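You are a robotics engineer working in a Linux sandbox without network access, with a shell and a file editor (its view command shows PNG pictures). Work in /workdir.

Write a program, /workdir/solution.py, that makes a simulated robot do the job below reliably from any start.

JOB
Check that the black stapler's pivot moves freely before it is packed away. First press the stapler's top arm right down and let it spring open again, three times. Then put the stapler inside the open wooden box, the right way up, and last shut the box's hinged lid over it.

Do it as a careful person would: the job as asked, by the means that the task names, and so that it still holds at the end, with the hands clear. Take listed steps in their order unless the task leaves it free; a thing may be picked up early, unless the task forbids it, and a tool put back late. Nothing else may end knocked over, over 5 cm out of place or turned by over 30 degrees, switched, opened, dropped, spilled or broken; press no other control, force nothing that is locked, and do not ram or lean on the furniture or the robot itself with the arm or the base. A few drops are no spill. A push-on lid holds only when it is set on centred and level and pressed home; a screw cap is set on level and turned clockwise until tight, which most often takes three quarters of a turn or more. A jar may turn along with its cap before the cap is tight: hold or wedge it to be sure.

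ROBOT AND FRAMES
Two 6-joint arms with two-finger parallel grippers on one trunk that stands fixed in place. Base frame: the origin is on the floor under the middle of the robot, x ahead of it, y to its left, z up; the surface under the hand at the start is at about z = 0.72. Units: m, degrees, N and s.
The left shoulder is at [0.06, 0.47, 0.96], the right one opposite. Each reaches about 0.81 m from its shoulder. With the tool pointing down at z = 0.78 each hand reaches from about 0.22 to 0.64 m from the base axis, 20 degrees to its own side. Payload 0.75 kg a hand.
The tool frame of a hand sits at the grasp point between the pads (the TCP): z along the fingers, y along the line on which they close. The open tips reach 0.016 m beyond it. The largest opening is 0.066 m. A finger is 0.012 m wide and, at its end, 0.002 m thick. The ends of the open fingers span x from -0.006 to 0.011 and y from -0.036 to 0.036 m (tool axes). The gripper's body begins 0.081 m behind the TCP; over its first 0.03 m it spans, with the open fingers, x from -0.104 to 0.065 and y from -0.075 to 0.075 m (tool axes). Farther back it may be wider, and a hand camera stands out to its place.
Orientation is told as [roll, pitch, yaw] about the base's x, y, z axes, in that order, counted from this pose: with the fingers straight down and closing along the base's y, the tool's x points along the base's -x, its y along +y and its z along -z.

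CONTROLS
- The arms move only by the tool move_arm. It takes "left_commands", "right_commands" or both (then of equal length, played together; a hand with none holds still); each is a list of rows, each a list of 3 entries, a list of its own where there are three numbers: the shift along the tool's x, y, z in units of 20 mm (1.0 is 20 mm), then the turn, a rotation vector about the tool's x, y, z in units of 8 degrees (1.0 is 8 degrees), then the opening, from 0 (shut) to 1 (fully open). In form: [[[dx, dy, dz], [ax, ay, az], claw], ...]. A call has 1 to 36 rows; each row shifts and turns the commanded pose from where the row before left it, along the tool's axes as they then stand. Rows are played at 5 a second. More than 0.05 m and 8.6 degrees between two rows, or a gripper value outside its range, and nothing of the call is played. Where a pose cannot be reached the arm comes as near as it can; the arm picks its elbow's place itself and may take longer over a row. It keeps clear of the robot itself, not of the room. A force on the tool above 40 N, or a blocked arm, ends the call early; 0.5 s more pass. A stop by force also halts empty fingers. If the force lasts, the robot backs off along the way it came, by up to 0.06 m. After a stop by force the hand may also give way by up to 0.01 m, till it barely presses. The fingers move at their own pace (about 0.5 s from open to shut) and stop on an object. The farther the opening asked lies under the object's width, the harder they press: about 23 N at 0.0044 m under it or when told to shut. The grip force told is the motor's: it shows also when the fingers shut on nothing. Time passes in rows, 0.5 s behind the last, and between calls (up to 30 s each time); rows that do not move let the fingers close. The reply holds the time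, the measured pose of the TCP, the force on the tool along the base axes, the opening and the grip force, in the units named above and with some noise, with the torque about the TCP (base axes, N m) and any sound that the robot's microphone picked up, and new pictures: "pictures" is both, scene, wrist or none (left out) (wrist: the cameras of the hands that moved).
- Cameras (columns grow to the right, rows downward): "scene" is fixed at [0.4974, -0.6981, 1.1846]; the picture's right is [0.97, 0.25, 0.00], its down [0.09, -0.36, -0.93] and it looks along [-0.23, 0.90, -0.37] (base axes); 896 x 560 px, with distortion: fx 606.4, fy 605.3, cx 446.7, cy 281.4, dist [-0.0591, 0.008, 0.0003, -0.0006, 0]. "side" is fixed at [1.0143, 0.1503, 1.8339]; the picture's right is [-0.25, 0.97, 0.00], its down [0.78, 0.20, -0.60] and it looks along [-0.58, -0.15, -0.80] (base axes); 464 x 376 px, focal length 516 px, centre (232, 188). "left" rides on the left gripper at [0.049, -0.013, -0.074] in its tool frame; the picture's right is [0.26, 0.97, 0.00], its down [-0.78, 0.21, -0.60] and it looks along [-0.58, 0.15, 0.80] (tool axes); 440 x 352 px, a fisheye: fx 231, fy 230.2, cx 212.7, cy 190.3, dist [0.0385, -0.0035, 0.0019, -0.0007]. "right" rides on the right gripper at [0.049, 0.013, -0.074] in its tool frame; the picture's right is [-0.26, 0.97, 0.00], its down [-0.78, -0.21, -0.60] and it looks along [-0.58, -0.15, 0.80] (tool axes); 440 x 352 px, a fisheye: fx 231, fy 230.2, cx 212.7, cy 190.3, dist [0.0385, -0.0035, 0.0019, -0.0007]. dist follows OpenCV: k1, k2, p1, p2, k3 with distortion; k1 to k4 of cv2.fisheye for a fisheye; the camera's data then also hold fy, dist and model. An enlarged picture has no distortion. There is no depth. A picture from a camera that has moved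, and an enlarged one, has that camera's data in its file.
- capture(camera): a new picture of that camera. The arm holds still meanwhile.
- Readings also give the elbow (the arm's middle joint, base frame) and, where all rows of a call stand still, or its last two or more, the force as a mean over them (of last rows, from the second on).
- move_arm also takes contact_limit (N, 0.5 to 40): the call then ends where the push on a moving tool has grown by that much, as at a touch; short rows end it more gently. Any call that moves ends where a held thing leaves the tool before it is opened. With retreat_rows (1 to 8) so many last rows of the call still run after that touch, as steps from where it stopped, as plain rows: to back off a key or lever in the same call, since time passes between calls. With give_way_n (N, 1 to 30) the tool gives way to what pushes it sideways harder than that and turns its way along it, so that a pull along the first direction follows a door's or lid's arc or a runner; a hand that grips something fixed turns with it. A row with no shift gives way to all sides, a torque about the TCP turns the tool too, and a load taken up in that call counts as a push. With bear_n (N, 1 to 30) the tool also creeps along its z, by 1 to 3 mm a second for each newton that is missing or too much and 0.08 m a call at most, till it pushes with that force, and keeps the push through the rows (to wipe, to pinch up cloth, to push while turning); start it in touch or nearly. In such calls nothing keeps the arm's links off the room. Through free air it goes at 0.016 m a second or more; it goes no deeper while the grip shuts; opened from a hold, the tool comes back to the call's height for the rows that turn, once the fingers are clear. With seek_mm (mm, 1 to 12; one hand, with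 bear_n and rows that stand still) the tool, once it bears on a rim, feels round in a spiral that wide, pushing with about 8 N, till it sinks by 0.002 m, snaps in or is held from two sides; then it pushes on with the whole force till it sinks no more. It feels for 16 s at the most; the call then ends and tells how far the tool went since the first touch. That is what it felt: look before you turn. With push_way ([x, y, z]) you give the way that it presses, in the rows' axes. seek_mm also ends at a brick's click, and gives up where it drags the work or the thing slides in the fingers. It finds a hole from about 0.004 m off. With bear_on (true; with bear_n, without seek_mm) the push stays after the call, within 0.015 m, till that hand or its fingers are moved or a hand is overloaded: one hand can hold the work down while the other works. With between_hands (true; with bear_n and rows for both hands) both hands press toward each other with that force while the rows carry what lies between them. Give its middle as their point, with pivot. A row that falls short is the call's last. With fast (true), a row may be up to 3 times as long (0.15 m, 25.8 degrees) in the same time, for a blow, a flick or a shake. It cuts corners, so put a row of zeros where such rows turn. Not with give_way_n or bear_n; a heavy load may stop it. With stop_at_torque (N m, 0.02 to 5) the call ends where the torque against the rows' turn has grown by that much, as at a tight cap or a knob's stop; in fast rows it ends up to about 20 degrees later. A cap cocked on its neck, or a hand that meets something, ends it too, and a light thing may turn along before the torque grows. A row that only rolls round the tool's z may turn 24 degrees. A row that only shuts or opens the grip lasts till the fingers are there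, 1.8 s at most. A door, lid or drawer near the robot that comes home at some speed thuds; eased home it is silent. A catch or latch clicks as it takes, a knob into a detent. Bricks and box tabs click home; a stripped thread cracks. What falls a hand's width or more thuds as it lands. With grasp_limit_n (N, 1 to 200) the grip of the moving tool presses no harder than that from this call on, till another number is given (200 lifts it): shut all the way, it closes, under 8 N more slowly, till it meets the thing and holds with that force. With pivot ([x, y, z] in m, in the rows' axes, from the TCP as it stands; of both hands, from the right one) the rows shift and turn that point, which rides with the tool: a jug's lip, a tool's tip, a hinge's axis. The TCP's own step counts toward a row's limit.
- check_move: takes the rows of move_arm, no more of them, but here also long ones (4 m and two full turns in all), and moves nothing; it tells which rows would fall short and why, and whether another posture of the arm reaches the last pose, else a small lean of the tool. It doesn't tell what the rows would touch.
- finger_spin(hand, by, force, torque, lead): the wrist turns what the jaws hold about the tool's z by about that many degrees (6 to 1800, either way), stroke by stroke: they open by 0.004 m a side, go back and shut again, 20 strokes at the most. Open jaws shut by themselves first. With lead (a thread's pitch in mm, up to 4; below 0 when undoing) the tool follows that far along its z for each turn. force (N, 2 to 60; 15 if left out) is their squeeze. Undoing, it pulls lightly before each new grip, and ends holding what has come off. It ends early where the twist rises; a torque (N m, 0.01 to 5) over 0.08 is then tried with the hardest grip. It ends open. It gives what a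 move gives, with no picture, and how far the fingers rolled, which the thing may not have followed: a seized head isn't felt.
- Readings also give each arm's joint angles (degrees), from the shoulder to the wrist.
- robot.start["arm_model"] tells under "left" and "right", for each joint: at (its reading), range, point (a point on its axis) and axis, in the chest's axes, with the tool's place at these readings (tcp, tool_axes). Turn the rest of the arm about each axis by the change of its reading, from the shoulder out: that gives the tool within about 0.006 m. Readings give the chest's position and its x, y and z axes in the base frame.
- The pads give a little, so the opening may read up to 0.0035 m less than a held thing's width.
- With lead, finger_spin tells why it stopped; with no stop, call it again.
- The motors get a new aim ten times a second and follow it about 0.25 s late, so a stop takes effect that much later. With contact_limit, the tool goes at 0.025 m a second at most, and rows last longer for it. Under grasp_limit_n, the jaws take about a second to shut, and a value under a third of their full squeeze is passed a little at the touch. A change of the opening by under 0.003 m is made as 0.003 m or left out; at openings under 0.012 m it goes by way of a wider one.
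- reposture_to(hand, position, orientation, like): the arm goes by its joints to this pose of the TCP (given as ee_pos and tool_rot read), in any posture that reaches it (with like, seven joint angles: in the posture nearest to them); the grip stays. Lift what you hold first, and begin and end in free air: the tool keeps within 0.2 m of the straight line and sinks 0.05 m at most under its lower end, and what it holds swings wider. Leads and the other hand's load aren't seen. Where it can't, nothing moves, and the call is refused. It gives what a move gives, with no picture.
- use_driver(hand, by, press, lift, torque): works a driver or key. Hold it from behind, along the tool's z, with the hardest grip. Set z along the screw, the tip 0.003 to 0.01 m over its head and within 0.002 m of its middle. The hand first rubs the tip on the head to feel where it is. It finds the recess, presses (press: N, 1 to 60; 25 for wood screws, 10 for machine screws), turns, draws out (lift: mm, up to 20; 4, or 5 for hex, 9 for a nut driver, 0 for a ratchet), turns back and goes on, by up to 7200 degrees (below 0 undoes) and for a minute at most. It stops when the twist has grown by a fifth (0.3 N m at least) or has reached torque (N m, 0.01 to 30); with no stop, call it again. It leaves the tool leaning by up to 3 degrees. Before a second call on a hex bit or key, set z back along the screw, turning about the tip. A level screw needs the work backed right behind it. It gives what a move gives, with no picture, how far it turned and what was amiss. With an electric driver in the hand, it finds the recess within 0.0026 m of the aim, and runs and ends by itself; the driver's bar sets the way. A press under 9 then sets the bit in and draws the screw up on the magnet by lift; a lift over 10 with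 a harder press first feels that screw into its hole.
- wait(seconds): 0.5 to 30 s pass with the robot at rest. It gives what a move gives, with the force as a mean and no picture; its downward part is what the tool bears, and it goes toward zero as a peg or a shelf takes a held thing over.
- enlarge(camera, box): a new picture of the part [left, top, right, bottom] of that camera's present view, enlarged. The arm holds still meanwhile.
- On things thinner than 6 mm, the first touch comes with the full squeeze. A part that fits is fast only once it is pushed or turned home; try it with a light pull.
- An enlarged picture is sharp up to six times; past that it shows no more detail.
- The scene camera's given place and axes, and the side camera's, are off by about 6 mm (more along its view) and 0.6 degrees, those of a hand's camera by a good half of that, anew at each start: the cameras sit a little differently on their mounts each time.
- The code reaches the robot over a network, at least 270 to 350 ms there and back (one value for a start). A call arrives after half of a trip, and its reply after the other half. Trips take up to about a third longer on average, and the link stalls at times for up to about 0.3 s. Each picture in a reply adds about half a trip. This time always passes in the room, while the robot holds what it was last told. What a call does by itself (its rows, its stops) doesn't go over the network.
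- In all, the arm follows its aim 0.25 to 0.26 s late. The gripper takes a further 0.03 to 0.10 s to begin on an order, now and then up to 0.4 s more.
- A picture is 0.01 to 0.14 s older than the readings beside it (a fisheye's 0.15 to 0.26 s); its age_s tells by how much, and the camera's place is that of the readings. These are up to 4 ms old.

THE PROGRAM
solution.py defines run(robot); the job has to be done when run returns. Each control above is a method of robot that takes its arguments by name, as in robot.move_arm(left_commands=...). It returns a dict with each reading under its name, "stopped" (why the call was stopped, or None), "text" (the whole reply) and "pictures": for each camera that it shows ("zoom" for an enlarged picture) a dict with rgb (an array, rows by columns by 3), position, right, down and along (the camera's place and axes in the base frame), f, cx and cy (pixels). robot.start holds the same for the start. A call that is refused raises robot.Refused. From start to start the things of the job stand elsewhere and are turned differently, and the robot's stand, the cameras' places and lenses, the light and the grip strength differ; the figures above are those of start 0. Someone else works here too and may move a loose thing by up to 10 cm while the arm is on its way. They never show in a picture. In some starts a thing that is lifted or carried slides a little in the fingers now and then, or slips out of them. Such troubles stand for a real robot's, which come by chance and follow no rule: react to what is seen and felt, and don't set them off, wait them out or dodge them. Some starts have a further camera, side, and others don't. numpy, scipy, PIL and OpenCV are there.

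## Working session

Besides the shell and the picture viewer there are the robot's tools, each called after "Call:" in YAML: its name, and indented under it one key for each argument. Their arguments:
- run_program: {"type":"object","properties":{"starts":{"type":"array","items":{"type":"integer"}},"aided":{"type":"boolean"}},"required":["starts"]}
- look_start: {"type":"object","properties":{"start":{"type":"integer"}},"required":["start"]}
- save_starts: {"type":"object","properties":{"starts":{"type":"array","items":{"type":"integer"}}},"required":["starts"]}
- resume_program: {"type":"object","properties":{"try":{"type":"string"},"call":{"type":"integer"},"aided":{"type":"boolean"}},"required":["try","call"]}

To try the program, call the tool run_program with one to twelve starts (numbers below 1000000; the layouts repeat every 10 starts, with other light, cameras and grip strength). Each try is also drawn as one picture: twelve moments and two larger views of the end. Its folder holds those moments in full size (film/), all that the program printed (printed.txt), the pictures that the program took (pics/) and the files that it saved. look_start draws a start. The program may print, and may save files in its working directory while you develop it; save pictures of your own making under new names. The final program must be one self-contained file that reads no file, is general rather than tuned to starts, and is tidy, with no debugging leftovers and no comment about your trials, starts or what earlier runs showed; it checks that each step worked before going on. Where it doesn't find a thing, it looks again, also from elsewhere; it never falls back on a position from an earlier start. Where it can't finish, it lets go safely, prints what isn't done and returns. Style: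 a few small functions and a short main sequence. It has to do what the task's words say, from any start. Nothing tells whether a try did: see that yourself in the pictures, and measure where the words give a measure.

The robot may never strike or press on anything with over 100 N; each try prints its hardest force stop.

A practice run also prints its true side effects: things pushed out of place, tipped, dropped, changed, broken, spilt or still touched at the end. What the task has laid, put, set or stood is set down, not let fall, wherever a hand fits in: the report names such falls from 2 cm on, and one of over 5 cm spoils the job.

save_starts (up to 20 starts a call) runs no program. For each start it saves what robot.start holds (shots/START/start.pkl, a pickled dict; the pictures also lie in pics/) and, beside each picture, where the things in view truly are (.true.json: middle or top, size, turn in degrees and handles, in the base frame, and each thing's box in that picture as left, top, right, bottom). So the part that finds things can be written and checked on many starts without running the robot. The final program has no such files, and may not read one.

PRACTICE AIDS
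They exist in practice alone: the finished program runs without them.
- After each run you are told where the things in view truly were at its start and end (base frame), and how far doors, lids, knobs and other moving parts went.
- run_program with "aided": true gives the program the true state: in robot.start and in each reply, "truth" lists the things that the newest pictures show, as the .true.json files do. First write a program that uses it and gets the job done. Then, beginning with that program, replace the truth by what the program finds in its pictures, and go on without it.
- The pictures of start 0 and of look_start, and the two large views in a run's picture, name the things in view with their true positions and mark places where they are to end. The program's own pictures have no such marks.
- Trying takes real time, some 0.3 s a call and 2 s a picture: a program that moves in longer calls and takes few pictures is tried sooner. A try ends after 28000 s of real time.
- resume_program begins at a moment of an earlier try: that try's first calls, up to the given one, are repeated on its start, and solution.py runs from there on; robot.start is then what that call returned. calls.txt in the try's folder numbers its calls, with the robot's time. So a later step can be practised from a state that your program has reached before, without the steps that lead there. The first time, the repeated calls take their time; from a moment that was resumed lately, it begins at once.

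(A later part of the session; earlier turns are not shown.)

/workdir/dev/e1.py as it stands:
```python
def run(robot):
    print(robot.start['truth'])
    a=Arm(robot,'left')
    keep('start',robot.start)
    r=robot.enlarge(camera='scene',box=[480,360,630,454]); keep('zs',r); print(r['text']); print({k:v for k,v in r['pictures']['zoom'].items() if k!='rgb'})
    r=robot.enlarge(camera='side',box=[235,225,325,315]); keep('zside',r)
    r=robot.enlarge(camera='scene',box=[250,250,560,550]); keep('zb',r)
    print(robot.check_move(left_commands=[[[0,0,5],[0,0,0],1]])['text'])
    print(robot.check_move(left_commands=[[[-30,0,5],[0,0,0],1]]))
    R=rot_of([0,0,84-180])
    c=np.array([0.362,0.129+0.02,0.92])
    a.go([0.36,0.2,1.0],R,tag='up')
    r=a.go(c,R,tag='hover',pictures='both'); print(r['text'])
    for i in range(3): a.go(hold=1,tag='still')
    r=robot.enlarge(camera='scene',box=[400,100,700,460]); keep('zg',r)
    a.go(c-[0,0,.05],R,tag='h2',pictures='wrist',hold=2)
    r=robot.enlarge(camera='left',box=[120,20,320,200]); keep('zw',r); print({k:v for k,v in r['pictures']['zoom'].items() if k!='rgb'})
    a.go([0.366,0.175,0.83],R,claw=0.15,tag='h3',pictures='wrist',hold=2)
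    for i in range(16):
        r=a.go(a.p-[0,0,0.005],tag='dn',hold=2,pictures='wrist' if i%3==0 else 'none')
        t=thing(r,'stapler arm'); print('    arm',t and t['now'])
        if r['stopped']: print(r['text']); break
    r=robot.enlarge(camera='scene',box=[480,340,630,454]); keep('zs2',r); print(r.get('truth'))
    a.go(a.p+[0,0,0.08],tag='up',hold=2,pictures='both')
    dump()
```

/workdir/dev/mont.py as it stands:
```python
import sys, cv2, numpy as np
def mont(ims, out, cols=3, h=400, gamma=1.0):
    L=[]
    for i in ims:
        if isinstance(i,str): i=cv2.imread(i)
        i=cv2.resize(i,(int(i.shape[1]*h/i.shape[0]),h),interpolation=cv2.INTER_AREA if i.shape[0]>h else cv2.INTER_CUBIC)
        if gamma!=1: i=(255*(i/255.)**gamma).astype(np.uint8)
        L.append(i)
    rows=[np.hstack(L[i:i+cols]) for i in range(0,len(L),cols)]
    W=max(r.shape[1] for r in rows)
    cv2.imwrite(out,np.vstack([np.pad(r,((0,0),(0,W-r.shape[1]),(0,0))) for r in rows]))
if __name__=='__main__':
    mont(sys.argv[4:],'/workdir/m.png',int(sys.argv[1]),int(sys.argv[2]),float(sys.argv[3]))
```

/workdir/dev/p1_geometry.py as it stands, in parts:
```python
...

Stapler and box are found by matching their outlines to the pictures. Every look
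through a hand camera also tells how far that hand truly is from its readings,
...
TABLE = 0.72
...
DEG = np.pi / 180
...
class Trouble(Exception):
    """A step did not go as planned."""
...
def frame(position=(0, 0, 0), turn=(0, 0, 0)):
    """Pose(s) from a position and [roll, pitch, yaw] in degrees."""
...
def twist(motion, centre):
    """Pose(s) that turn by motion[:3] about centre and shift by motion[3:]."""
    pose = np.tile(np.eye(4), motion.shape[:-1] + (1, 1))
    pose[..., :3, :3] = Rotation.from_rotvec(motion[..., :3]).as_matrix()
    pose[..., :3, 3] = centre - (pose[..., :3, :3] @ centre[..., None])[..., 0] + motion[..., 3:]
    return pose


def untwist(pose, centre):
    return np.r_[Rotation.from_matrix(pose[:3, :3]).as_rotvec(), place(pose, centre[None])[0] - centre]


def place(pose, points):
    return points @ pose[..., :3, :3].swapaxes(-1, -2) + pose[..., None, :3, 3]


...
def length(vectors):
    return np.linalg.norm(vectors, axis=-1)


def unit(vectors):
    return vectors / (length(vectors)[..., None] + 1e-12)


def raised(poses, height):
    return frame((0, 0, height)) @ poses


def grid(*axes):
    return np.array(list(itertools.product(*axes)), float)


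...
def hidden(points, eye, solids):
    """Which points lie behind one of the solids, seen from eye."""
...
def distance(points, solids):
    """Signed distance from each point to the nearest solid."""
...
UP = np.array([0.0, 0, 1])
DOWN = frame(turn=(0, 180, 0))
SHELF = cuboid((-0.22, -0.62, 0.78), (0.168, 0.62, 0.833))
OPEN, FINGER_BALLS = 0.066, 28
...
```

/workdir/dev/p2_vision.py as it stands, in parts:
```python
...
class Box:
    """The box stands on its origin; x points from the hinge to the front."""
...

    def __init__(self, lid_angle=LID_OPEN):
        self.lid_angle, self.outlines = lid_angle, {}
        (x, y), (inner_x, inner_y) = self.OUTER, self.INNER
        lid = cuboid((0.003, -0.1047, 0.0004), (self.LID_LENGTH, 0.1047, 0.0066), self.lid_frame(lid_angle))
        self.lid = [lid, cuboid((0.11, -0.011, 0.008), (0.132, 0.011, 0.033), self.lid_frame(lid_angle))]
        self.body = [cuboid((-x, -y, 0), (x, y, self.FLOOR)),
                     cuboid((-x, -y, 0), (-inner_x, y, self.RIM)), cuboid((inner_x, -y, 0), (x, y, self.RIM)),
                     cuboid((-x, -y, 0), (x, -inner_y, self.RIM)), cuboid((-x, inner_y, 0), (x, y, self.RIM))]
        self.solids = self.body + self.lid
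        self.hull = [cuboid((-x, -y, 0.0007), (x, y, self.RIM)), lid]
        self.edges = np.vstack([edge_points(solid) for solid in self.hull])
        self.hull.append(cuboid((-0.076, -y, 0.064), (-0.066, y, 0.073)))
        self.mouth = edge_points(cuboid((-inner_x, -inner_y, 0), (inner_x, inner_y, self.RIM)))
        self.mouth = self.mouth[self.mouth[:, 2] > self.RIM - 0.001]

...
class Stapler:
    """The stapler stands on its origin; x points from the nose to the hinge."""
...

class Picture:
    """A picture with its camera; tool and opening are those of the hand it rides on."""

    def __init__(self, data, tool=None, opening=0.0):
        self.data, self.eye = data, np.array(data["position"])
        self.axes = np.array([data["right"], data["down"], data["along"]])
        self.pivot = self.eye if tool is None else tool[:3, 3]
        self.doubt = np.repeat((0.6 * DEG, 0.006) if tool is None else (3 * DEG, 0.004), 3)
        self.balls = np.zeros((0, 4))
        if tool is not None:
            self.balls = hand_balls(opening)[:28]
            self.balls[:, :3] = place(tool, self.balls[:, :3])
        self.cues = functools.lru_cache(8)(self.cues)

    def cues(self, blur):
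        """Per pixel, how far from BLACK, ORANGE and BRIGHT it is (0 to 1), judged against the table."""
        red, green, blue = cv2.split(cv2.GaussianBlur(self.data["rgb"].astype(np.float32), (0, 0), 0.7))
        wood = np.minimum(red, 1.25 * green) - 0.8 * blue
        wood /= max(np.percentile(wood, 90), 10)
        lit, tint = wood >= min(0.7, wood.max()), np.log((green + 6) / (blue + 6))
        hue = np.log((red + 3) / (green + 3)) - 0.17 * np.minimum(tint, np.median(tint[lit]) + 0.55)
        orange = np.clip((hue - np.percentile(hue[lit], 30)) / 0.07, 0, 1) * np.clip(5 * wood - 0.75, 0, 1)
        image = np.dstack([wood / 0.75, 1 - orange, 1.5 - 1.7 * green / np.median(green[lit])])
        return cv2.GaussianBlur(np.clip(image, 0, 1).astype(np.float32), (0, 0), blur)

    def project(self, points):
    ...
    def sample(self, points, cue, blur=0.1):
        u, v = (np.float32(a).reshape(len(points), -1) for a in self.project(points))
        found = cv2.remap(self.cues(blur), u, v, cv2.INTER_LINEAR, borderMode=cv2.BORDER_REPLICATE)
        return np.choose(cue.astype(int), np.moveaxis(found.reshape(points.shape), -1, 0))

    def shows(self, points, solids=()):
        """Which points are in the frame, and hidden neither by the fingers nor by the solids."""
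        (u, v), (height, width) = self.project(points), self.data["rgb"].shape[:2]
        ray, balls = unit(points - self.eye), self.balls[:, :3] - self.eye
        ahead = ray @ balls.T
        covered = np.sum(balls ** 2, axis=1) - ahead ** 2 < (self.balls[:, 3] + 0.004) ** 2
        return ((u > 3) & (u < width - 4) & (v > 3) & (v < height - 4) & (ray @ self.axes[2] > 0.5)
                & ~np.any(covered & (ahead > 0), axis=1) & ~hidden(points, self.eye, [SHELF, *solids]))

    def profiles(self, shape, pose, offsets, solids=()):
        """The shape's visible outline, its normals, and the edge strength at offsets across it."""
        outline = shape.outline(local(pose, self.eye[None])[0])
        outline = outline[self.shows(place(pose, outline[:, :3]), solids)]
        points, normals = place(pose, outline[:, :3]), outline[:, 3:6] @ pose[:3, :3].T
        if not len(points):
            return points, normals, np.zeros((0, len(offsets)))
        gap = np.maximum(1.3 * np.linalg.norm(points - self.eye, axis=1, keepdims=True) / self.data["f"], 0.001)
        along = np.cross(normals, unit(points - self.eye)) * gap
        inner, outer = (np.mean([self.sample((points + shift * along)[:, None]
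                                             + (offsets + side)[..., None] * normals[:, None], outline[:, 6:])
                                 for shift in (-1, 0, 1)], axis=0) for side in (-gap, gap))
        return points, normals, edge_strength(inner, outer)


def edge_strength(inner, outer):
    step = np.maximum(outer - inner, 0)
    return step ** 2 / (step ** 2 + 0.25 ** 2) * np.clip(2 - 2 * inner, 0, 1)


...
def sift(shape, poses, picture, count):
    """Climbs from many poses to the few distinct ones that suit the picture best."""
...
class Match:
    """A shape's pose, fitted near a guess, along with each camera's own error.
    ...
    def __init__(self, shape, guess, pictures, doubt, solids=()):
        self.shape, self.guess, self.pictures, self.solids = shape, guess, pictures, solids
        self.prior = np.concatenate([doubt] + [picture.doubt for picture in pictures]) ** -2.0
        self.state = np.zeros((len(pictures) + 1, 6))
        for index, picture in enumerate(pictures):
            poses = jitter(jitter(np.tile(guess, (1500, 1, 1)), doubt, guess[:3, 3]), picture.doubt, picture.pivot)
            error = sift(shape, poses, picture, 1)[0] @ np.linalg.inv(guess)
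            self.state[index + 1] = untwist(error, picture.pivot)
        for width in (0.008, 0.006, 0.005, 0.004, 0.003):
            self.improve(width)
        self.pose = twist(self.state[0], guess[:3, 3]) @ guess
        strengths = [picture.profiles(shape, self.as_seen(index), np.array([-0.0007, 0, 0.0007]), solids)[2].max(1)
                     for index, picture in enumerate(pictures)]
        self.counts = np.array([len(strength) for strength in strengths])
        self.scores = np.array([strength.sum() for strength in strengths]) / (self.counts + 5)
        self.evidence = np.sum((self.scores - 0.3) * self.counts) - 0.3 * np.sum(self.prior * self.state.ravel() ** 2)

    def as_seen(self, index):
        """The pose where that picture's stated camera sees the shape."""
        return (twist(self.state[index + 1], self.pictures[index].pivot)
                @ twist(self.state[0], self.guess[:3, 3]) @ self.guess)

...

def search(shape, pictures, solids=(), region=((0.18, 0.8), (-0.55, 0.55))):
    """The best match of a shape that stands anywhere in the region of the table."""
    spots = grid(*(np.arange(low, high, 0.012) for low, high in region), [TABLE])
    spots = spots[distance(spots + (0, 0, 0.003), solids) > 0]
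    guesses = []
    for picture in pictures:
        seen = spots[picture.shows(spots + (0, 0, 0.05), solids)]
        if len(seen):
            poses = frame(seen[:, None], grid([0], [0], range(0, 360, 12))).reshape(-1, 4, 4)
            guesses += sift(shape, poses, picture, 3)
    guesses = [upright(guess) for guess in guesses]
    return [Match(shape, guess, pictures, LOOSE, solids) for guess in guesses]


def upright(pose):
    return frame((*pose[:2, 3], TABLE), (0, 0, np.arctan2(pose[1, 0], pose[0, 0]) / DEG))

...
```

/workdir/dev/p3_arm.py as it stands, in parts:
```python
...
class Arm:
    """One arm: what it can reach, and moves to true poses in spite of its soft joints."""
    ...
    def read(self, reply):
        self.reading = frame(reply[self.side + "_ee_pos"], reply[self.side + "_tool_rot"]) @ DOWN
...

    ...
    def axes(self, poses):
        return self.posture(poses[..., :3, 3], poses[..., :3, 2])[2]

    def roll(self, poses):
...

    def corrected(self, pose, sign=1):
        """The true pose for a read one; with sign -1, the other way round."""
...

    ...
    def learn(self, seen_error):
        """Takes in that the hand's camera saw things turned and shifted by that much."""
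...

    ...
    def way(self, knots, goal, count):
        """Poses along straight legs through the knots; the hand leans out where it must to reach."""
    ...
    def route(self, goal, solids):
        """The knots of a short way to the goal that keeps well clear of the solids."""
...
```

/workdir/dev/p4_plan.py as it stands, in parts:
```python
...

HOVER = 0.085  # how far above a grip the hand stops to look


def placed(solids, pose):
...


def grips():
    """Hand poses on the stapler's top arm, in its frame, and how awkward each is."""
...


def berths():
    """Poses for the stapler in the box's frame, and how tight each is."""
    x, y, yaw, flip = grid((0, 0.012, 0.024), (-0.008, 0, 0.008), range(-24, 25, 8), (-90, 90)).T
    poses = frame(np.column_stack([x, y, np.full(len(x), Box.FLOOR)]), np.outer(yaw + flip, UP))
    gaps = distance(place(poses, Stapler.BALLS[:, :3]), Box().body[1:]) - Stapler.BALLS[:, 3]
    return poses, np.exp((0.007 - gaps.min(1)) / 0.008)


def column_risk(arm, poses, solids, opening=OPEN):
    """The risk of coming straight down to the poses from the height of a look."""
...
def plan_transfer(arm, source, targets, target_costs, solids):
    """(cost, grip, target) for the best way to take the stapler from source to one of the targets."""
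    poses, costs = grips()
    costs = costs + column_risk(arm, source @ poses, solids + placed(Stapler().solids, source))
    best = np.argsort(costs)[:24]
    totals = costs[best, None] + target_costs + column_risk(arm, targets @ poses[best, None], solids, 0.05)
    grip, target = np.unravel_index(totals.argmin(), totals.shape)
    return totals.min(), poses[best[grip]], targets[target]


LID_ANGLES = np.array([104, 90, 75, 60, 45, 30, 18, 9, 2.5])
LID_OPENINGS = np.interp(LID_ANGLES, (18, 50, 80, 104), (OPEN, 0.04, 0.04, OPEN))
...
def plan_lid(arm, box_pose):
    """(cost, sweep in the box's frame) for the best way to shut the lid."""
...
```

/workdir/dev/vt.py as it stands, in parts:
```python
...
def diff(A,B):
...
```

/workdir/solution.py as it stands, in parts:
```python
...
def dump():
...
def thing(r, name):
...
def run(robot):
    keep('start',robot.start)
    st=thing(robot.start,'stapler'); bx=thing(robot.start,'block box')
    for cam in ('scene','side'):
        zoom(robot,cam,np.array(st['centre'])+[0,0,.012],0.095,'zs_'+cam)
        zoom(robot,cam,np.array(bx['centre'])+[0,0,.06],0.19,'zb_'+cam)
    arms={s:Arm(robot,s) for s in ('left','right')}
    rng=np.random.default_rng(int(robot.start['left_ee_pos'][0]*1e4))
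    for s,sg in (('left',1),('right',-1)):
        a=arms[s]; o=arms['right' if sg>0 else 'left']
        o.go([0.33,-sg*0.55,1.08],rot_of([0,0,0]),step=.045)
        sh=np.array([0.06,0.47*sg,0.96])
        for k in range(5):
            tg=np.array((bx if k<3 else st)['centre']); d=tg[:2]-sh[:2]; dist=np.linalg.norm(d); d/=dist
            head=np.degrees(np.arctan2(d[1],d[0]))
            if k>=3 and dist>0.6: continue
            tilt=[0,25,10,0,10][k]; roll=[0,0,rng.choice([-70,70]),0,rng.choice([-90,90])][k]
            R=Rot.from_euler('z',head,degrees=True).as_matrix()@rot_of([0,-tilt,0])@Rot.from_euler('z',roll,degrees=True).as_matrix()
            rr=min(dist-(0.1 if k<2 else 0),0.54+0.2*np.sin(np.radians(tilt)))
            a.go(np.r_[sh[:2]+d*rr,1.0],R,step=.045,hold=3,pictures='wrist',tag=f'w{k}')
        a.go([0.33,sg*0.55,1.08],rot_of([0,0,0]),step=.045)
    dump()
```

```bash
cd /workdir; export OMP_NUM_THREADS=1 OPENBLAS_NUM_THREADS=1
python3 - <<'E'
s=open('dev/p2_vision.py').read()
old=s[s.index('class Picture:'):s.index('    def cues(self, blur):')]
new='''class Picture:
    """A picture with its camera. Balls (x, y, z, radius) cover the robot; arm carries the camera."""

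    def __init__(self, data, balls, arm=None):
        self.data, self.arm = data, arm
        correction = np.eye(4) if arm is None else arm.pose @ np.linalg.inv(arm.reading)
        self.eye = place(correction, np.array([data["position"]]))[0]
        self.axes = np.array([data["right"], data["down"], data["along"]]) @ correction[:3, :3].T
        self.pivot = self.eye if arm is None else arm.pose[:3, 3]
        self.doubt = np.repeat((0.6 * DEG, 0.006), 3) if arm is None else arm.doubt
        self.covered = np.zeros(data["rgb"].shape[:2], np.uint8)
        balls = balls[(balls[:, :3] - self.eye) @ self.axes[2] > balls[:, 3]]
        for u, v, ball in zip(*self.project(balls[:, :3]), balls):
            cv2.circle(self.covered, (int(u), int(v)), int(data["f"] * ball[3] / length(ball[:3] - self.eye)), 1, -1)
        self.cues = functools.lru_cache(8)(self.cues)

'''
s=s.replace(old,new)
s=s.replace('''        return cv2.GaussianBlur(np.clip(image, 0, 1).astype(np.float32), (0, 0), blur)
''','''        image = cv2.GaussianBlur(np.clip(image, 0, 1).astype(np.float32), (0, 0), blur)
        image[self.covered > 0] = np.nan
        return image
''')
s=s.replace("cv2.INTER_LINEAR, borderMode=cv2.BORDER_REPLICATE)","cv2.INTER_LINEAR, borderValue=(np.nan,) * 3)")
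old=s[s.index('    def shows(self'):s.index('    def profiles(')]
new='''    def shows(self, points, solids=()):
        """Which points are in the frame, and hidden neither by the robot nor by the solids."""
        ahead = unit(points - self.eye) @ self.axes[2] > 0.5
        return ahead & np.isfinite(self.sample(points, np.zeros(1))) & ~hidden(points, self.eye, [SHELF, *solids])

'''
s=s.replace(old,new)
s=s.replace("    return step ** 2 / (step ** 2 + 0.25 ** 2) * np.clip(2 - 2 * inner, 0, 1)","    return np.nan_to_num(step ** 2 / (step ** 2 + 0.25 ** 2) * np.clip(2 - 2 * inner, 0, 1))")
s=s.replace('''        self.evidence = np.sum(''','''        self.score = self.scores @ self.counts / (self.counts.sum() + 1)
        self.evidence = np.sum(''')
s=s[:s.index("def search(")]+'''def upright(pose, height=TABLE):
    return frame((*pose[:2, 3], height), (0, 0, np.arctan2(pose[1, 0], pose[0, 0]) / DEG))


def apart(pose, other):
    """How far apart two poses put a thing of the stapler's length."""
    return length(place(pose, np.eye(3) * 0.075) - place(other, np.eye(3) * 0.075)).max()


def guesses(shape, pictures, spots, solids):
    """Distinct poses, near the spots, at which some picture seems to show the shape standing."""
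    found = []
    for picture in pictures:
        seen = spots[picture.shows(spots + 0.05 * UP, solids)]
        if len(seen):
            poses = frame(seen[:, None], grid([0], [0], range(0, 360, 12))).reshape(-1, 4, 4)
            for pose in sift(shape, poses, picture, 3):
                pose = upright(pose, spots[0, 2])
                if all(apart(pose, other) > 0.02 for other in found):
                    found.append(pose)
    return found
'''
open('dev/p2_vision.py','w').write(s)
s=open('dev/p4_plan.py').read()
s=s.replace("grid((0, 0.012, 0.024), (-0.008, 0, 0.008), range(-24, 25, 8), (-90, 90))","grid((0, 0.006, 0.013, 0.02), (-0.008, 0, 0.008), range(-18, 19, 6), (-90, 90))")
s=s.replace("solids, 0.05)","solids, LET_GO)").replace("stops to look\n","stops to look\nLET_GO = 0.045  # the opening that frees the stapler\n")
s=s.replace('''LID_ANGLES = ''','''PRESS_SPOT = np.array([-0.046, 0, 0.059])


def plan_press(arm, stapler_pose, solids):
    """(cost, pose to look from, pose that touches the top arm), both in the stapler's frame."""
    poses, costs = grips()
    touches = poses.copy()
    touches[:, :3, 3] = PRESS_SPOT - 0.016 * poses[:, :3, 2]
    costs = (costs + column_risk(arm, stapler_pose @ poses, solids)
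             + column_risk(arm, raised(stapler_pose @ touches, -0.02), solids, 0.01))
    return costs.min(), raised(poses[costs.argmin()], HOVER), touches[costs.argmin()]


LID_ANGLES = ''')
open('dev/p4_plan.py','w').write(s)
E
cat >> dev/p3_arm.py <<'E'

    def move(self, poses, openings=None, step=0.03, lag=np.eye(4)):
        """Goes through true poses; lag is how far the commands are to lead them."""
        aims = [twist(untwist(lag, self.reading[:3, 3]), pose[:3, 3]) @ self.corrected(pose, -1) for pose in poses]
        reason = self.play(aims, self.opening if openings is None else openings, step)
        if self.load is not None and self.width < 0.02:
            self.load = None
            raise Trouble("the stapler slipped out of the fingers")
        if reason:
            raise Trouble(f"the {self.side} arm was stopped: {reason}")

    @property
    def lag(self):
        return self.command @ np.linalg.inv(self.reading)

    def settle(self, goal, within=0.003, step=0.012):
        """Makes up for what the hand falls short, till it is at the goal."""
        for _ in range(5):
            if apart(self.pose, goal) < within + 0.002 and length((self.pose - goal)[:3, 3]) < within:
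                return
            self.move([goal], step=step, lag=self.lag)

    def travel(self, goal, solids, opening=None, within=0.005):
        """Goes through free air to the goal."""
        knots, step = self.route(goal, solids), 0.03 if self.load is None else 0.02
        turn = abs(np.ptp(self.roll(np.array([self.pose, goal]))))
        count = int(length(np.diff(knots, axis=0)).sum() / step + turn / 8) + 2
        self.move([*self.way(knots, goal, count)[1:-1], goal], opening, 0.045)
        self.settle(goal, within)

    def grip(self, opening):
        self.play([self.command] * 2, opening)
E
cat > dev/p5_job.py <<'E'


# ---------------------------------------------------------------- the work cell

LOOSE = np.array([1e-4, 1e-4, 4 * DEG, 0.012, 0.012, 1e-4])  # doubt about a thing that stands
HALF_TURN = frame(turn=(0, 0, 180))


class Thing:
    def __init__(self, name, shape):
        self.name, self.shape, self.pose = name, shape, None

    @property
    def solids(self):
        return [] if self.pose is None else placed(self.shape.solids, self.pose)


class Cell:
    """The robot, and what it knows of box and stapler."""

    def __init__(self, robot):
        self.robot = robot
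        self.arms = [Arm(robot, side) for side in ("left", "right")]
        self.fixed = [camera for camera in ("scene", "side") if camera in robot.start["pictures"]]
        self.box, self.stapler = Thing("box", Box()), Thing("stapler", Stapler())
        self.presses = 0

    def picture(self, camera, data=None):
        data = data or self.robot.capture(camera=camera)["pictures"][camera]
        carrier, cover = None, []
        for arm in self.arms:
            centres, radii = arm.balls(arm.pose, arm.width)
            if camera == arm.side:
                carrier = arm
                cover.append(np.column_stack([centres, radii + 0.004])[:FINGER_BALLS])
            else:
                cover.append(np.column_stack([centres, radii + 0.012]))
        return Picture(data, np.vstack(cover), carrier)

    def pictures(self, *arms):
        return [self.picture(camera) for camera in self.fixed + [arm.side for arm in arms]]

    def obstacles(self, thing=None):
        """The solids of all but that thing."""
        return [solid for other in (self.box, self.stapler) if other is not thing for solid in other.solids]

    def accept(self, thing, match):
        thing.pose = match.pose
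        for picture, error, count in zip(match.pictures, match.state[1:], match.counts):
            if picture.arm and count > 30:
                picture.arm.learn(error)

    def find(self, thing, pictures, reach=0.14):
        """Finds the thing within reach of where it was last; tells whether it did."""
        spots, solids = grid(np.arange(0.18, 0.85, 0.012), np.arange(-0.6, 0.6, 0.012), [TABLE]), self.obstacles(thing)
        candidates = []
        if thing.pose is not None:
            spots, candidates = spots[length(spots - thing.pose[:3, 3]) < reach], [thing.pose]
        spots = spots[distance(spots + 0.003 * UP, solids) > 0]
        candidates += [pose for pose in guesses(thing.shape, pictures, spots, solids)
                       if thing.pose is None or apart(pose, thing.pose) > 0.015]
        matches = [Match(thing.shape, pose, pictures, LOOSE, solids) for pose in candidates]
        matches = [match for match in matches if match.score > 0.5 and match.evidence > 10]
        if matches:
            self.accept(thing, max(matches, key=lambda match: match.evidence + (
                0 if thing.pose is None else 6 * match.pose[:3, 0] @ thing.pose[:3, 0])))
        return bool(matches)

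    def park(self, arm):
        """Takes the hand up and to its own side."""
        goal = frame((0.3, 0.85 * arm.shoulder[1], 1.06)) @ DOWN
        if length((arm.pose - goal)[:3, 3]) > 0.06:
            arm.travel(goal, self.obstacles(), within=0.05)

    def choose(self, plan, limit):
        """The arm with the cheapest plan, and that plan; the other arm makes room."""
        (cost, *best), arm = min(((plan(arm), arm) for arm in self.arms), key=lambda entry: entry[0][0])
        if cost > limit:
            raise Trouble("there is no room or reach for it")
        for other in self.arms:
            if other is not arm:
                self.park(other)
        return arm, *best

    def hover(self, arm, thing, relative):
        """Brings the hand to a pose in the thing's frame, and looks whether the thing is still there."""
        for _ in range(3):
            before = thing.pose
            arm.travel(before @ relative, self.obstacles(), OPEN if arm.load is None else None)
            pictures = self.pictures(arm)
            if not self.find(thing, pictures):
                raise Trouble(f"the {thing.name} is not to be seen")
            if apart(before, thing.pose) > 0.03:
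                raise Trouble(f"the {thing.name} has moved")
            if apart(arm.pose, thing.pose @ relative) < 0.015:
                break
        return pictures


# ---------------------------------------------------------------- the job

def press_once(arm, touch):
    """Pushes the top arm down till it stands hard, and lifts the fingers off it."""
    arm.move([raised(touch, 0.03)], 0.01, lag=arm.lag)
    arm.settle(raised(touch, 0.012))
    lag, free = arm.lag, arm.force[2]
    for depth in np.arange(0.008, 0.045, 0.004):
        arm.move([raised(touch, -depth)], step=0.005, lag=lag)
        if arm.force[2] - free > 16:
            break
    travel, push = (touch - arm.pose)[2, 3], arm.force[2] - free
    arm.move([raised(touch, 0.04)], step=0.012)
    if push < 16 or not 0.006 < travel < 0.027:
        raise Trouble("the stapler's arm was not felt to go right down")


def test_pivot(cell):
    stapler = cell.stapler
    arm, look, touch = cell.choose(lambda arm: plan_press(arm, stapler.pose, cell.box.solids), 4)
    while True:
        pictures = cell.hover(arm, stapler, look)
        still_open, shut = (Match(Stapler(angle), stapler.pose, pictures[:-1], LOOSE, cell.box.solids).evidence
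                            for angle in (0, Stapler.TRAVEL))
        if shut > still_open + 10:
            raise Trouble("the stapler's arm does not spring open")
        if cell.presses == 3:
            return
        press_once(arm, stapler.pose @ touch)
        cell.presses += 1


def pick_up(cell, arm, grip):
    stapler = cell.stapler
    cell.hover(arm, stapler, raised(grip, HOVER))
    arm.settle(raised(stapler.pose @ grip, 0.045))
    before = stapler.pose
    if not cell.find(stapler, [cell.picture(arm.side)], 0.03) or apart(before, stapler.pose) > 0.015:
        raise Trouble("the stapler is not under the hand")
    arm.move([raised(stapler.pose @ grip, 0.012)], step=0.012, lag=arm.lag)
    arm.settle(stapler.pose @ grip)
    arm.grip(0)
    if not 0.025 < arm.width < 0.04:
        raise Trouble("the fingers did not close on the stapler")
    arm.load = np.linalg.inv(arm.pose) @ stapler.pose
    arm.load[1, 3], stapler.pose = 0, None
    arm.move([raised(arm.pose, 0.06)], step=0.01)


def set_down(cell, arm, target):
    goal = target @ np.linalg.inv(arm.load)
    arm.settle(raised(goal, HOVER))
    arm.move([raised(goal, 0.02)], step=0.01, lag=arm.lag)
    arm.settle(raised(goal, 0.01))
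    arm.settle(goal, step=0.005)
    arm.load, cell.stapler.pose = None, target
    arm.grip(LET_GO)
    arm.move([raised(goal, HOVER)], step=0.012)


def pack_stapler(cell):
    box, (places, costs) = cell.box, berths()
    arm, grip, target = cell.choose(
        lambda arm: plan_transfer(arm, cell.stapler.pose, box.pose @ places, costs, box.solids), 4)
    berth = np.linalg.inv(box.pose) @ target
    pick_up(cell, arm, grip)
    cell.hover(arm, box, raised(berth @ np.linalg.inv(arm.load), HOVER))
    set_down(cell, arm, box.pose @ berth)
    arm.grip(OPEN)
    cell.pictures(arm)


def shut_lid(cell):
    box = cell.box
    arm, sweep = cell.choose(lambda arm: plan_lid(arm, box.pose), 3)
    cell.hover(arm, box, sweep[0])
    sweep = box.pose @ sweep
    arm.settle(sweep[0])
    arm.move(sweep[1:2], step=0.012, lag=arm.lag)
    for pose, opening in zip(sweep[2:], [*LID_OPENINGS, OPEN]):
        arm.move([pose], opening, step=0.008, lag=arm.lag)
    box.shape = Box(0)
    arm.move([raised(sweep[-1], 0.08)])
    cell.park(arm)
    cell.pictures()


def run(robot):
    cell = Cell(robot)
    pictures = [cell.picture(camera, robot.start["pictures"][camera]) for camera in cell.fixed]
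    cell.find(cell.box, pictures)
    cell.find(cell.stapler, pictures)
    for step in (test_pivot, pack_stapler, shut_lid):
        for _ in range(3):
            try:
                step(cell)
                break
            except Trouble as trouble:
                print(step.__name__, trouble)
        else:
            return
E
cat > dev/wrap.py <<'E'


# ======== dev wrapper (not part of the final program)
import pickle, time, traceback
np.set_printoptions(precision=4, suppress=True, linewidth=220)
_T=[]; _P=[]; _S={'r':None,'n':0,'truth':{}}
def _log(*a): _T.append(' '.join(str(x) for x in a))
def _d(A,B):
    return np.r_[(A-B)[:3,3]*1000,Rotation.from_matrix(A[:3,:3]@B[:3,:3].T).as_rotvec()/DEG].round(1)
def _p(A): return np.r_[A[:3,3].round(4),round(np.arctan2(A[1,0],A[0,0])/DEG,1)]
class _Rec:
    def __init__(s,r): s.r=r; s.start=r.start; _S['r']=r.start
    def __getattr__(s,n):
        if n=='Refused': return s.r.Refused
        def f(**k):
            r=getattr(s.r,n)(**k); _S['r']=r; _S['n']+=1
            for line in r['text'].split('\n'):
                if 'heard' in line or 'short' in line: _log('   !!',line[:200])
            if r.get('pictures'): _P.append((_S['n'],{a:b for a,b in r.items()}))
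            t=r.get('truth'); t=t.get('things',t) if isinstance(t,dict) else t
            if t and n=='capture' and k['camera'] in('left','right'):
                _log('   truth',[(x['name'],x.get('centre'),x.get('yaw'),x.get('tilt')) for x in t if x['name'] in('stapler','block box','stapler arm') and 'centre' in x])
            return r
        return f
_play=Arm.play
def play(s,poses,op,step=0.03,**k):
    import inspect
    why=_play(s,poses,op,step,**k); st=[f.function for f in inspect.stack(0)[1:5] if f.function not in('move','f','<lambda>')][:2]
    _log(f"{_S['n']:3d} t={_S['r']['clock']:.0f} {s.side[0]} {'<'.join(st)} at",s.pose[:3,3].round(4),'lag',_d(s.reading,poses[-1]),'F',s.force,'w',s.width,'span',round(length(s.reading[:3,3]-.2*s.reading[:3,2]-s.shoulder),3),why or '')
    return why
Arm.play=play
_set=Arm.settle
def settle(s,goal,*a,**k):
    _set(s,goal,*a,**k); _log('      settled',_d(s.pose,goal))
Arm.settle=settle
_M=Match.__init__; _ML=[]
def minit(s,*a,**k):
    _M(s,*a,**k); _ML.append(s)
Match.__init__=minit
_PI=Picture.__init__; _PL=[]
def pinit(s,*a,**k):
    _PI(s,*a,**k); s.n=_S['n']
Picture.__init__=pinit
_acc=Cell.accept
def accept(s,thing,m):
    _acc(s,thing,m)
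    _log(f"{_S['n']:3d} SEE {thing.name}",_p(m.pose),m.scores.round(2),m.counts,'ev',round(m.evidence),'others',[(round(x.evidence),round(apart(x.pose,m.pose)*1000)) for x in _ML if x is not m and x.shape is m.shape and x.pictures is m.pictures][:6],*[(p.arm.error*np.repeat((1/DEG,1000),3)).round(1) for p in m.pictures if p.arm])
    _PL.append((_S['n'],thing.name,getattr(m.shape,'lid_angle',None),[(p.n,p.data,p.eye,p.axes,p.covered,m.as_seen(i)) for i,p in enumerate(m.pictures)],m.solids)); _ML.clear()
Cell.accept=accept
_run=run; _print=print
def print(*a): _log('PRINT',*a); _print(*a)
def run(robot):
    try: _run(_Rec(robot))
    except Exception: _log(traceback.format_exc()); _print(traceback.format_exc()[-900:])
    open('log.txt','w').write('\n'.join(_T)+'\n'); pickle.dump((_P,_PL),open('log.pkl','wb'))
E
cat > dev/build.sh <<'E'
cd /workdir/dev; cat p1_geometry.py p2_vision.py p3_arm.py p4_plan.py p5_job.py > final.py
if [ "$1" = final ]; then cp final.py ../solution.py; else cat final.py wrap.py $1 > ../solution.py; fi
python3 -c "exec(open('/workdir/solution.py').read())"; wc -l final.py
E
sh dev/build.sh
```

```text
865 final.py
```

Call:
run_program:
  starts: [1]
  aided: true

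```text
start 1: the program ran to its end; ended at 161 s after 100 calls; force stops 0; side effects: none; picture: runs/006_start1/film.png
truly, at the start (base frame, m): stapler arm middle [0.288, 0.262, 0.761], turned to -0.0 degrees (shut 0.0, open 9.0); stapler middle [0.286, 0.261, 0.736], turned 29.0 degrees; block box top [0.489, 0.098, 0.726], turned 178.0 degrees; block box lid middle [0.581, 0.095, 0.858], turned to 104.0 degrees (shut 0.0, open 104.0); block box middle [0.489, 0.098, 0.754], turned 178.0 degrees; USB cable connector middle [0.452, -0.301, 0.723], turned -135.0 degrees; USB cable connector middle [0.528, -0.293, 0.723], turned 45.0 degrees; USB cable middle [0.53, -0.304, 0.722]; eraser middle [0.352, 0.426, 0.726], turned -135.0 degrees
truly, at the end (base frame, m): stapler arm middle [0.457, 0.104, 0.767], turned to -0.0 degrees (shut 0.0, open 9.0); stapler middle [0.457, 0.103, 0.742], turned 92.0 degrees; block box top [0.462, 0.105, 0.726], turned -179.0 degrees; block box lid middle [0.46, 0.105, 0.792], turned to -0.0 degrees (shut 0.0, open 104.0); eraser middle [0.352, 0.426, 0.726], turned -135.0 degrees; USB cable connector middle [0.452, -0.301, 0.723], turned -135.0 degrees; USB cable connector middle [0.528, -0.293, 0.723], turned 45.0 degrees; USB cable middle [0.53, -0.304, 0.722]
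truly, parts that move: stapler arm turns from 0 (shut) to 9 (open) degrees: -0 at the start, -0 to 9 on the way, -0 at the end; block box lid turns from 0 (shut) to 104 (open) degrees: 104 at the start, -0 to 104 on the way, -0 at the end
```

View /workdir/runs/006_start1/film.png

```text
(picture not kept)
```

```bash
cd /workdir; cut -c1-210 runs/006_start1/log.txt | sed 's/  */ /g' | awk 'NR<32 || NR>62'
```

```text
 0 SEE box [ 0.4885 0.0979 0.72 178.1 ] [0.7 0.71] [280 242] ev 210 others [(209, 4), (94, 154)]
 0 SEE stapler [ 0.2837 0.2634 0.72 29.5 ] [0.77 0.75] [133 91] ev 103 others [(102, 7), (53, 155)]
 1 t=12 r travel<park at [ 0.3025 -0.3974 1.0584] lag [ 2.5 2.1 -1.6 0.7 0.2 0.1] F [13.5 5.2 5.7] w 0.0661 span 0.391 
 settled [ 2.5 2.1 -1.6 0.7 0.2 0.1]
 2 t=15 l travel<hover at [0.2864 0.2613 0.8538] lag [ 2.7 -2.1 3.8 -0.5 -0.6 -0.7] F [ 1.6 -3. 5.3] w 0.0661 span 0.337 
 3 t=16 l settle<settle at [0.284 0.2628 0.8498] lag [ 3. -2.8 3.6 -0.5 -0.6 -0.7] F [ 0.9 -2.2 6.8] w 0.0661 span 0.335 
 settled [ 0.3 -0.6 -0.2 0. -0. -0.1]
 truth [('stapler arm', [0.288, 0.262, 0.761], None, None), ('stapler', [0.286, 0.261, 0.736], 29.0, 0), ('block box', [0.489, 0.098, 0.754], 178.0, 0)]
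 6 SEE stapler [ 0.2872 0.2597 0.72 29.9 ] [0.77 0.68 0.72] [132 69 123] ev 136 others [(136, 3), (87, 148)] [-5.1 -2. -0.6 1.2 -4.4 1.5]
 7 t=21 l press_once<test_pivot at [0.2531 0.2406 0.8231] lag [ 4.7 -0.6 1.9 -0.1 -0.8 -0.1] F [ 3.2 -1.5 5.2] w 0.0095 span 0.32 
 8 t=22 l settle<settle at [0.2512 0.2379 0.8085] lag [ 4.5 -1. 3.5 -0.6 -0.8 0.2] F [ 2.7 -1.2 5.9] w 0.0095 span 0.316 
 settled [ 0.3 -0.9 2. 0.1 0.7 -0. ]
 9 t=24 l press_once<test_pivot at [0.2486 0.2364 0.7886] lag [ 1.6 -3. 5.3 -0.4 -0.4 0. ] F [-2.9 0.9 9.2] w 0.0092 span 0.316 
 10 t=25 l press_once<test_pivot at [0.2483 0.2363 0.785 ] lag [ 1.7 -3.3 5.6 -0.4 -0.4 0. ] F [-0.5 -1.2 8.3] w 0.0092 span 0.315 
 !! heard: thud
 11 t=26 l press_once<test_pivot at [0.2482 0.2361 0.7827] lag [ 1.5 -3.5 7.3 -0.4 -0.3 -0.1] F [-3.3 2.6 16.5] w 0.0092 span 0.315 
 12 t=27 l press_once<test_pivot at [0.2486 0.2359 0.7825] lag [ 2. -3.8 11.1 -0.6 -0.3 -0.2] F [-4. 4.7 29. ] w 0.0095 span 0.315 
 13 t=29 l press_once<test_pivot at [0.2476 0.2407 0.8275] lag [-3.8 2.3 -7.3 0.9 0.9 -0.3] F [ -1.5 0.3 -10. ] w 0.0095 span 0.321 
 14 t=30 l travel<hover at [0.2835 0.26 0.843 ] lag [-4.1 0.7 -7.4 0.8 0.9 0.2] F [-1.4 -0.5 -7.9] w 0.0661 span 0.341 
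 15 t=32 l settle<settle at [0.2883 0.2593 0.8496] lag [-3.5 0.7 -8.2 0.9 1.2 -0.3] F [ -1.6 0.1 -10.2] w 0.0661 span 0.344 
 settled [ 1.1 -0.3 -0.4 0.5 0.8 -0.7]
 truth [('stapler arm', [0.288, 0.262, 0.761], None, None), ('stapler', [0.287, 0.261, 0.736], 29.0, 0), ('block box', [0.489, 0.098, 0.754], 178.0, 0)]
 18 SEE stapler [ 0.288 0.2583 0.72 29.4 ] [0.77 0.7 0.71] [132 71 119] ev 139 others [(138, 1), (92, 150)] [-5.3 -1.7 -0.4 1.7 -3.7 2.5]
 19 t=36 l press_once<test_pivot at [0.2595 0.2361 0.8339] lag [ 4.3 -0.4 0.7 -0.1 -0.1 -0.3] F [ 6.5 -2.7 1.6] w 0.0104 span 0.325 
 20 t=37 l settle<settle at [0.2519 0.2349 0.8106] lag [ 4.3 -2.8 4.5 -0.5 -1. 0.3] F [ 3.3 -0.4 5.9] w 0.0104 span 0.317 
 21 t=38 l settle<settle at [0.2479 0.2378 0.8041] lag [ 0.3 -2.2 1.7 -0.1 -0.6 0.1] F [-8. 4.1 3.1] w 0.0104 span 0.317 
 22 t=39 l settle<settle at [0.2509 0.238 0.8054] lag [-0.7 -1.4 0.2 0.2 -0. -0.4] F [-8.9 5. 1. ] w 0.0104 span 0.32 
 settled [-0.6 0.2 -1.1 0.8 1.2 -0.8]
 23 t=41 l press_once<test_pivot at [0.2555 0.2352 0.7923] lag [ 2.9 -3.5 5.7 -0.6 -0.5 -0.1] F [ 0.7 -2.3 8.4] w 0.0104 span 0.318 
 24 t=42 l press_once<test_pivot at [0.2551 0.2349 0.7881] lag [ 2.5 -3.7 5.5 -0.6 -0.4 -0. ] F [-2.6 -1.2 9.1] w 0.0104 span 0.317 
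 25 t=43 l press_once<test_pivot at [0.2548 0.2346 0.7847] lag [ 2.2 -4. 6. -0.5 -0.3 0.1] F [-1.4 -1.6 10.6] w 0.0104 span 0.317 
 53 SEE stapler [ 0.2818 0.2608 0.72 29.3 ] [0.71] [112] ev 45 others [(36, 156)] [-1.1 -5.7 0.2 3.1 -3.5 0.3]
 54 t=89 l pick_up<pack_stapler at [0.2804 0.2613 0.7755] lag [ 3.2 1.3 4.2 -0.4 -0.1 0. ] F [-2.1 3.9 4.8] w 0.0658 span 0.332 
 55 t=90 l settle<settle at [0.2805 0.2612 0.7661] lag [ 1.8 1.8 4.9 -0.1 0.1 0.1] F [-3.8 3.8 5.6] w 0.0658 span 0.332 
 settled [-1.4 0.4 1.1 0.5 0.2 0.1]
 56 t=92 l grip<pick_up at [0.2812 0.2606 0.7653] lag [ 2.6 1.2 4.2 -0.3 -0.2 0. ] F [-0.1 0.7 7.6] w 0.0325 span 0.332 
 57 t=94 l pick_up<pack_stapler at [0.2777 0.2655 0.8186] lag [-3.6 5.1 -7.2 0.9 1.4 -0.3] F [ -1.2 -0.2 -12.2] w 0.0325 span 0.337 
 58 t=100 l travel<hover at [0.4844 0.0989 0.8614] lag [ 1.8 1.3 4.1 0. -0.1 -0.2] F [ 3.9 -3.1 2.6] w 0.0325 span 0.586 
 59 t=101 l settle<settle at [0.4839 0.0993 0.8559] lag [ 3.1 3. 2.8 0.1 -0.2 -0.2] F [ 4.8 -2.8 3.8] w 0.0325 span 0.584 
 settled [ 1.3 1.7 -1. 0.1 -0.1 -0.1]
 truth [('stapler arm', [0.488, 0.1, 0.851], None, None), ('stapler', [0.489, 0.101, 0.826], 91.0, 7), ('block box', [0.489, 0.098, 0.754], 178.0, 0)]
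 62 SEE box [ 0.487 0.0937 0.72 178. ] [0.72 0.67 0.35] [263 139 68] ev 163 others [(162, 1), (-65, 141), (-43, 279)] [-1.8 -5. -0.9 3.9 -2.7 3.9]
 63 t=106 l settle<settle at [0.4787 0.0935 0.8524] lag [ 1. 3.1 -2.2 0.5 0.6 0.3] F [-5.3 3.3 -0.6] w 0.0325 span 0.585 
 64 t=107 l settle<settle at [0.4793 0.0939 0.85 ] lag [-0.4 3.5 -9.6 1. 1. 0.2] F [ 15.7 -12. -0.6] w 0.0325 span 0.585 
 65 t=108 l settle<settle at [0.4791 0.0936 0.8511] lag [ -2. 3.7 -15.9 1.5 1.6 -0.1] F [-9.3 6.5 -7.2] w 0.0325 span 0.585 
 66 t=109 l settle<settle at [0.4793 0.0935 0.852 ] lag [ -3.4 3.6 -21.4 1.9 2.1 -0.3] F [ 11.6 -10.9 -4.2] w 0.0325 span 0.585 
 67 t=110 l settle<settle at [0.48 0.0925 0.8535] lag [ -4. 2.5 -25.4 2. 2.4 -0.4] F [ 11.1 -10.6 -6.6] w 0.0322 span 0.585 
 settled [-1.1 -0.8 -3.4 0.2 0.2 -0. ]
 68 t=112 l set_down<pack_stapler at [0.4864 0.0906 0.8208] lag [ 1.7 -0.2 3.1 0.2 0.2 -0. ] F [ 3.6 -3.5 2.9] w 0.0325 span 0.576 
 69 t=114 l settle<settle at [0.4815 0.0949 0.7825] lag [ 2.4 1.4 3.3 -0. -0.2 0.1] F [ 0.8 -0.7 1.3] w 0.0325 span 0.575 
 settled [ 0.4 1.6 0.7 -0. -0.4 0.1]
 70 t=115 l settle<settle at [0.4804 0.0957 0.7718] lag [2. 3.7 2.8 0.3 0.2 0.2] F [-19.9 18.1 3. ] w 0.0322 span 0.576 
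 settled [-0.7 2.4 -0.1 0.5 0.3 0.2]
 71 t=117 l grip<set_down at [0.4813 0.0947 0.7708] lag [ 2.9 2.7 1.9 0.2 -0.1 0.3] F [ 8.7 -5.1 2.9] w 0.0454 span 0.577 
 72 t=119 l set_down<pack_stapler at [0.4774 0.0974 0.8354] lag [ -3.3 4. -22.1 1.5 2. -0. ] F [-2. 0.8 -7.3] w 0.0454 span 0.585 
 73 t=121 l grip<pack_stapler at [0.4789 0.0967 0.8424] lag [ -1.8 3.3 -15.1 1.4 1.7 -0.1] F [-6.3 5.2 -5.2] w 0.0661 span 0.587 
 truth [('stapler arm', [0.485, 0.097, 0.767], None, None), ('stapler', [0.485, 0.096, 0.742], 89.0, 0), ('block box', [0.489, 0.098, 0.754], 178.0, 0)]
 77 t=125 l travel<hover at [0.5676 0.1658 0.9606] lag [-0.6 0.2 -0.5 0. 1. 0. ] F [-23.1 14.3 -6.6] w 0.0661 span 0.591 
 settled [-1.1 0. -0.1 0.3 0.9 0.1]
 truth [('stapler arm', [0.485, 0.097, 0.767], None, None), ('stapler', [0.485, 0.096, 0.742], 89.0, 0), ('block box', [0.489, 0.098, 0.754], 178.0, 0)]
 80 SEE box [ 0.4886 0.0997 0.72 177.9 ] [0.72 0.72 0.77] [280 242 202] ev 302 others [(-18, 112), (-22, 108), (-6, 138), (134, 148), (-26, 252), (18, 155)] [-3.7 -2.7 -1.7 -1.3 -0.8 -8. ]
 81 t=131 l travel<hover at [0.5731 0.1696 0.9411] lag [ 1.8 -2.1 -19.7 1.4 2.2 0.3] F [ 27.1 -17.1 1.7] w 0.0661 span 0.579 
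 82 t=132 l settle<settle at [0.5716 0.1724 0.9625] lag [ 2. -1.6 -18.1 1. 1.8 0.1] F [ 24.4 -16.7 4.6] w 0.0661 span 0.572 
 settled [ 1.1 0.7 1.9 -0.1 -0.3 -0.1]
 truth [('stapler arm', [0.485, 0.097, 0.767], None, None), ('stapler', [0.485, 0.096, 0.742], 89.0, 0), ('block box', [0.489, 0.098, 0.754], 178.0, 0)]
 85 SEE box [ 0.4897 0.1 0.72 178. ] [0.72 0.76 0.77] [280 247 181] ev 312 others [(-15, 119), (-18, 113), (19, 154), (311, 1), (-37, 246)] [-3.8 -2.7 -0.9 -2.5 -0.9 -8.1]
 settled [ 0.9 -0.6 2.2 0.2 -0.3 -1. ]
 86 t=138 l shut_lid<run at [0.5752 0.1725 0.9519] lag [-0.3 -1.4 2.5 0.2 0.5 -0.5] F [ 7.9 -6.5 5.3] w 0.0661 span 0.567 
 87 t=140 l shut_lid<run at [0.5838 0.1718 0.9066] lag [ 0.9 -1.9 7.3 -0.4 -0.1 -0.3] F [ 3.7 -3.1 4.8] w 0.0661 span 0.565 
 88 t=141 l shut_lid<run at [0.5602 0.1769 0.8884] lag [ 0.7 2.2 -16.7 1. 2. 0. ] F [ 21.8 -12.9 -2. ] w 0.051 span 0.539 
 89 t=143 l shut_lid<run at [0.5321 0.1735 0.9172] lag [ 1.2 2.1 -14.8 1.4 1.6 0.1] F [ 18.3 -12. -1.5] w 0.04 span 0.506 
 90 t=145 l shut_lid<run at [0.5025 0.1747 0.9105] lag [ 0.6 2.2 -13.6 1. 1.7 -0.1] F [ 14.3 -11.1 -2.4] w 0.04 span 0.471 
 91 t=146 l shut_lid<run at [0.4814 0.1755 0.8949] lag [ 1.7 2.7 -11.5 1.2 1.8 0.1] F [ 14.1 -12.4 -3.6] w 0.0442 span 0.444 
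 92 t=148 l shut_lid<run at [0.4678 0.1753 0.8782] lag [ 3.1 2.7 -5.8 0.7 1. 0.1] F [ 8. -9.3 -1.7] w 0.0563 span 0.419 
 93 t=150 l shut_lid<run at [0.4621 0.1736 0.8684] lag [ 5.3 1. 7.3 -0.4 -0.3 0.2] F [ 1.9 -2.3 4.7] w 0.0661 span 0.407 
 94 t=151 l shut_lid<run at [0.4539 0.1736 0.8402] lag [ 4.3 -0.8 7.5 -0.7 -0. 0.2] F [ 2.6 -1.9 3.7] w 0.0661 span 0.399 
 95 t=152 l shut_lid<run at [0.4519 0.1748 0.8277] lag [ 3.5 -1.5 6.9 -0.7 0. -0. ] F [ 2.6 -2.2 3.8] w 0.0661 span 0.393 
 96 t=154 l shut_lid<run at [0.4182 0.1806 0.8248] lag [ 9.1 2.4 3.5 0.3 -0.4 0.4] F [11. -8.7 -0.9] w 0.0647 span 0.371 
 !! heard: thud
 97 t=156 l shut_lid<run at [0.4102 0.1791 0.8987] lag [-2.7 2.2 -9.9 1.7 0.9 -0.1] F [-2.2 0.5 -7.4] w 0.0661 span 0.376 
 98 t=160 l travel<park at [0.3026 0.4007 1.0555] lag [ 1.8 0.7 -4.3 0.2 1. -0.7] F [ 0.2 -0.7 -7.5] w 0.0661 span 0.389 
 settled [ 2.6 1.2 -4.5 0.5 1.3 -0.7]
```

```bash
cd /workdir; sed -n '93,99p' runs/006_start1/calls.txt | cut -c1-150; cat > solution.py <<'E'
import cv2
def run(robot):
    r=robot.enlarge(camera='scene',box=[440,300,660,460]); cv2.imwrite('z0.png',r['pictures']['zoom']['rgb'][...,::-1])
    r=robot.capture(camera='left'); cv2.imwrite('z1.png',r['pictures']['left']['rgb'][...,::-1])
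    r=robot.capture(camera='side'); cv2.imwrite('z2.png',r['pictures']['side']['rgb'][...,::-1])
E
```

```text
93 149.6 s move_arm
94 151.2 s move_arm
95 152.4 s move_arm
96 154.2 s move_arm
97 155.6 s move_arm
98 160.1 s move_arm
99 160.4 s capture
```

Call:
resume_program:
  try: "006_start1"
  call: 95

```text
start 1: the program ran to its end; ended at 154 s after 3 calls; force stops 0; side effects: block box lid is still touched; picture: runs/007_start1/film.png
truly, at the start (base frame, m): stapler arm middle [0.288, 0.262, 0.761], turned to -0.0 degrees (shut 0.0, open 9.0); stapler middle [0.286, 0.261, 0.736], turned 29.0 degrees; block box top [0.489, 0.098, 0.726], turned 178.0 degrees; block box lid middle [0.581, 0.095, 0.858], turned to 104.0 degrees (shut 0.0, open 104.0); block box middle [0.489, 0.098, 0.754], turned 178.0 degrees; USB cable connector middle [0.452, -0.301, 0.723], turned -135.0 degrees; USB cable connector middle [0.528, -0.293, 0.723], turned 45.0 degrees; USB cable middle [0.53, -0.304, 0.722]; eraser middle [0.352, 0.426, 0.726], turned -135.0 degrees
truly, at the end (base frame, m): stapler arm middle [0.485, 0.097, 0.767], turned to -0.0 degrees (shut 0.0, open 9.0); stapler middle [0.485, 0.096, 0.742], turned 89.0 degrees; block box lid middle [0.488, 0.098, 0.8], turned to 6.0 degrees (shut 0.0, open 104.0); block box middle [0.489, 0.098, 0.754], turned 178.0 degrees; USB cable connector middle [0.452, -0.301, 0.723], turned -135.0 degrees; USB cable connector middle [0.528, -0.293, 0.723], turned 45.0 degrees; USB cable middle [0.53, -0.304, 0.722]
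truly, parts that move: stapler arm turns from 0 (shut) to 9 (open) degrees: -0 at the start, -0 to 9 on the way, -0 at the end; block box lid turns from 0 (shut) to 104 (open) degrees: 104 at the start, 6 to 104 on the way, 6 at the end
```

```bash
cd /workdir; python3 dev/mont.py 2 520 0.7 runs/007_start1/z0.png runs/007_start1/z1.png
```

```text
(no output)
```

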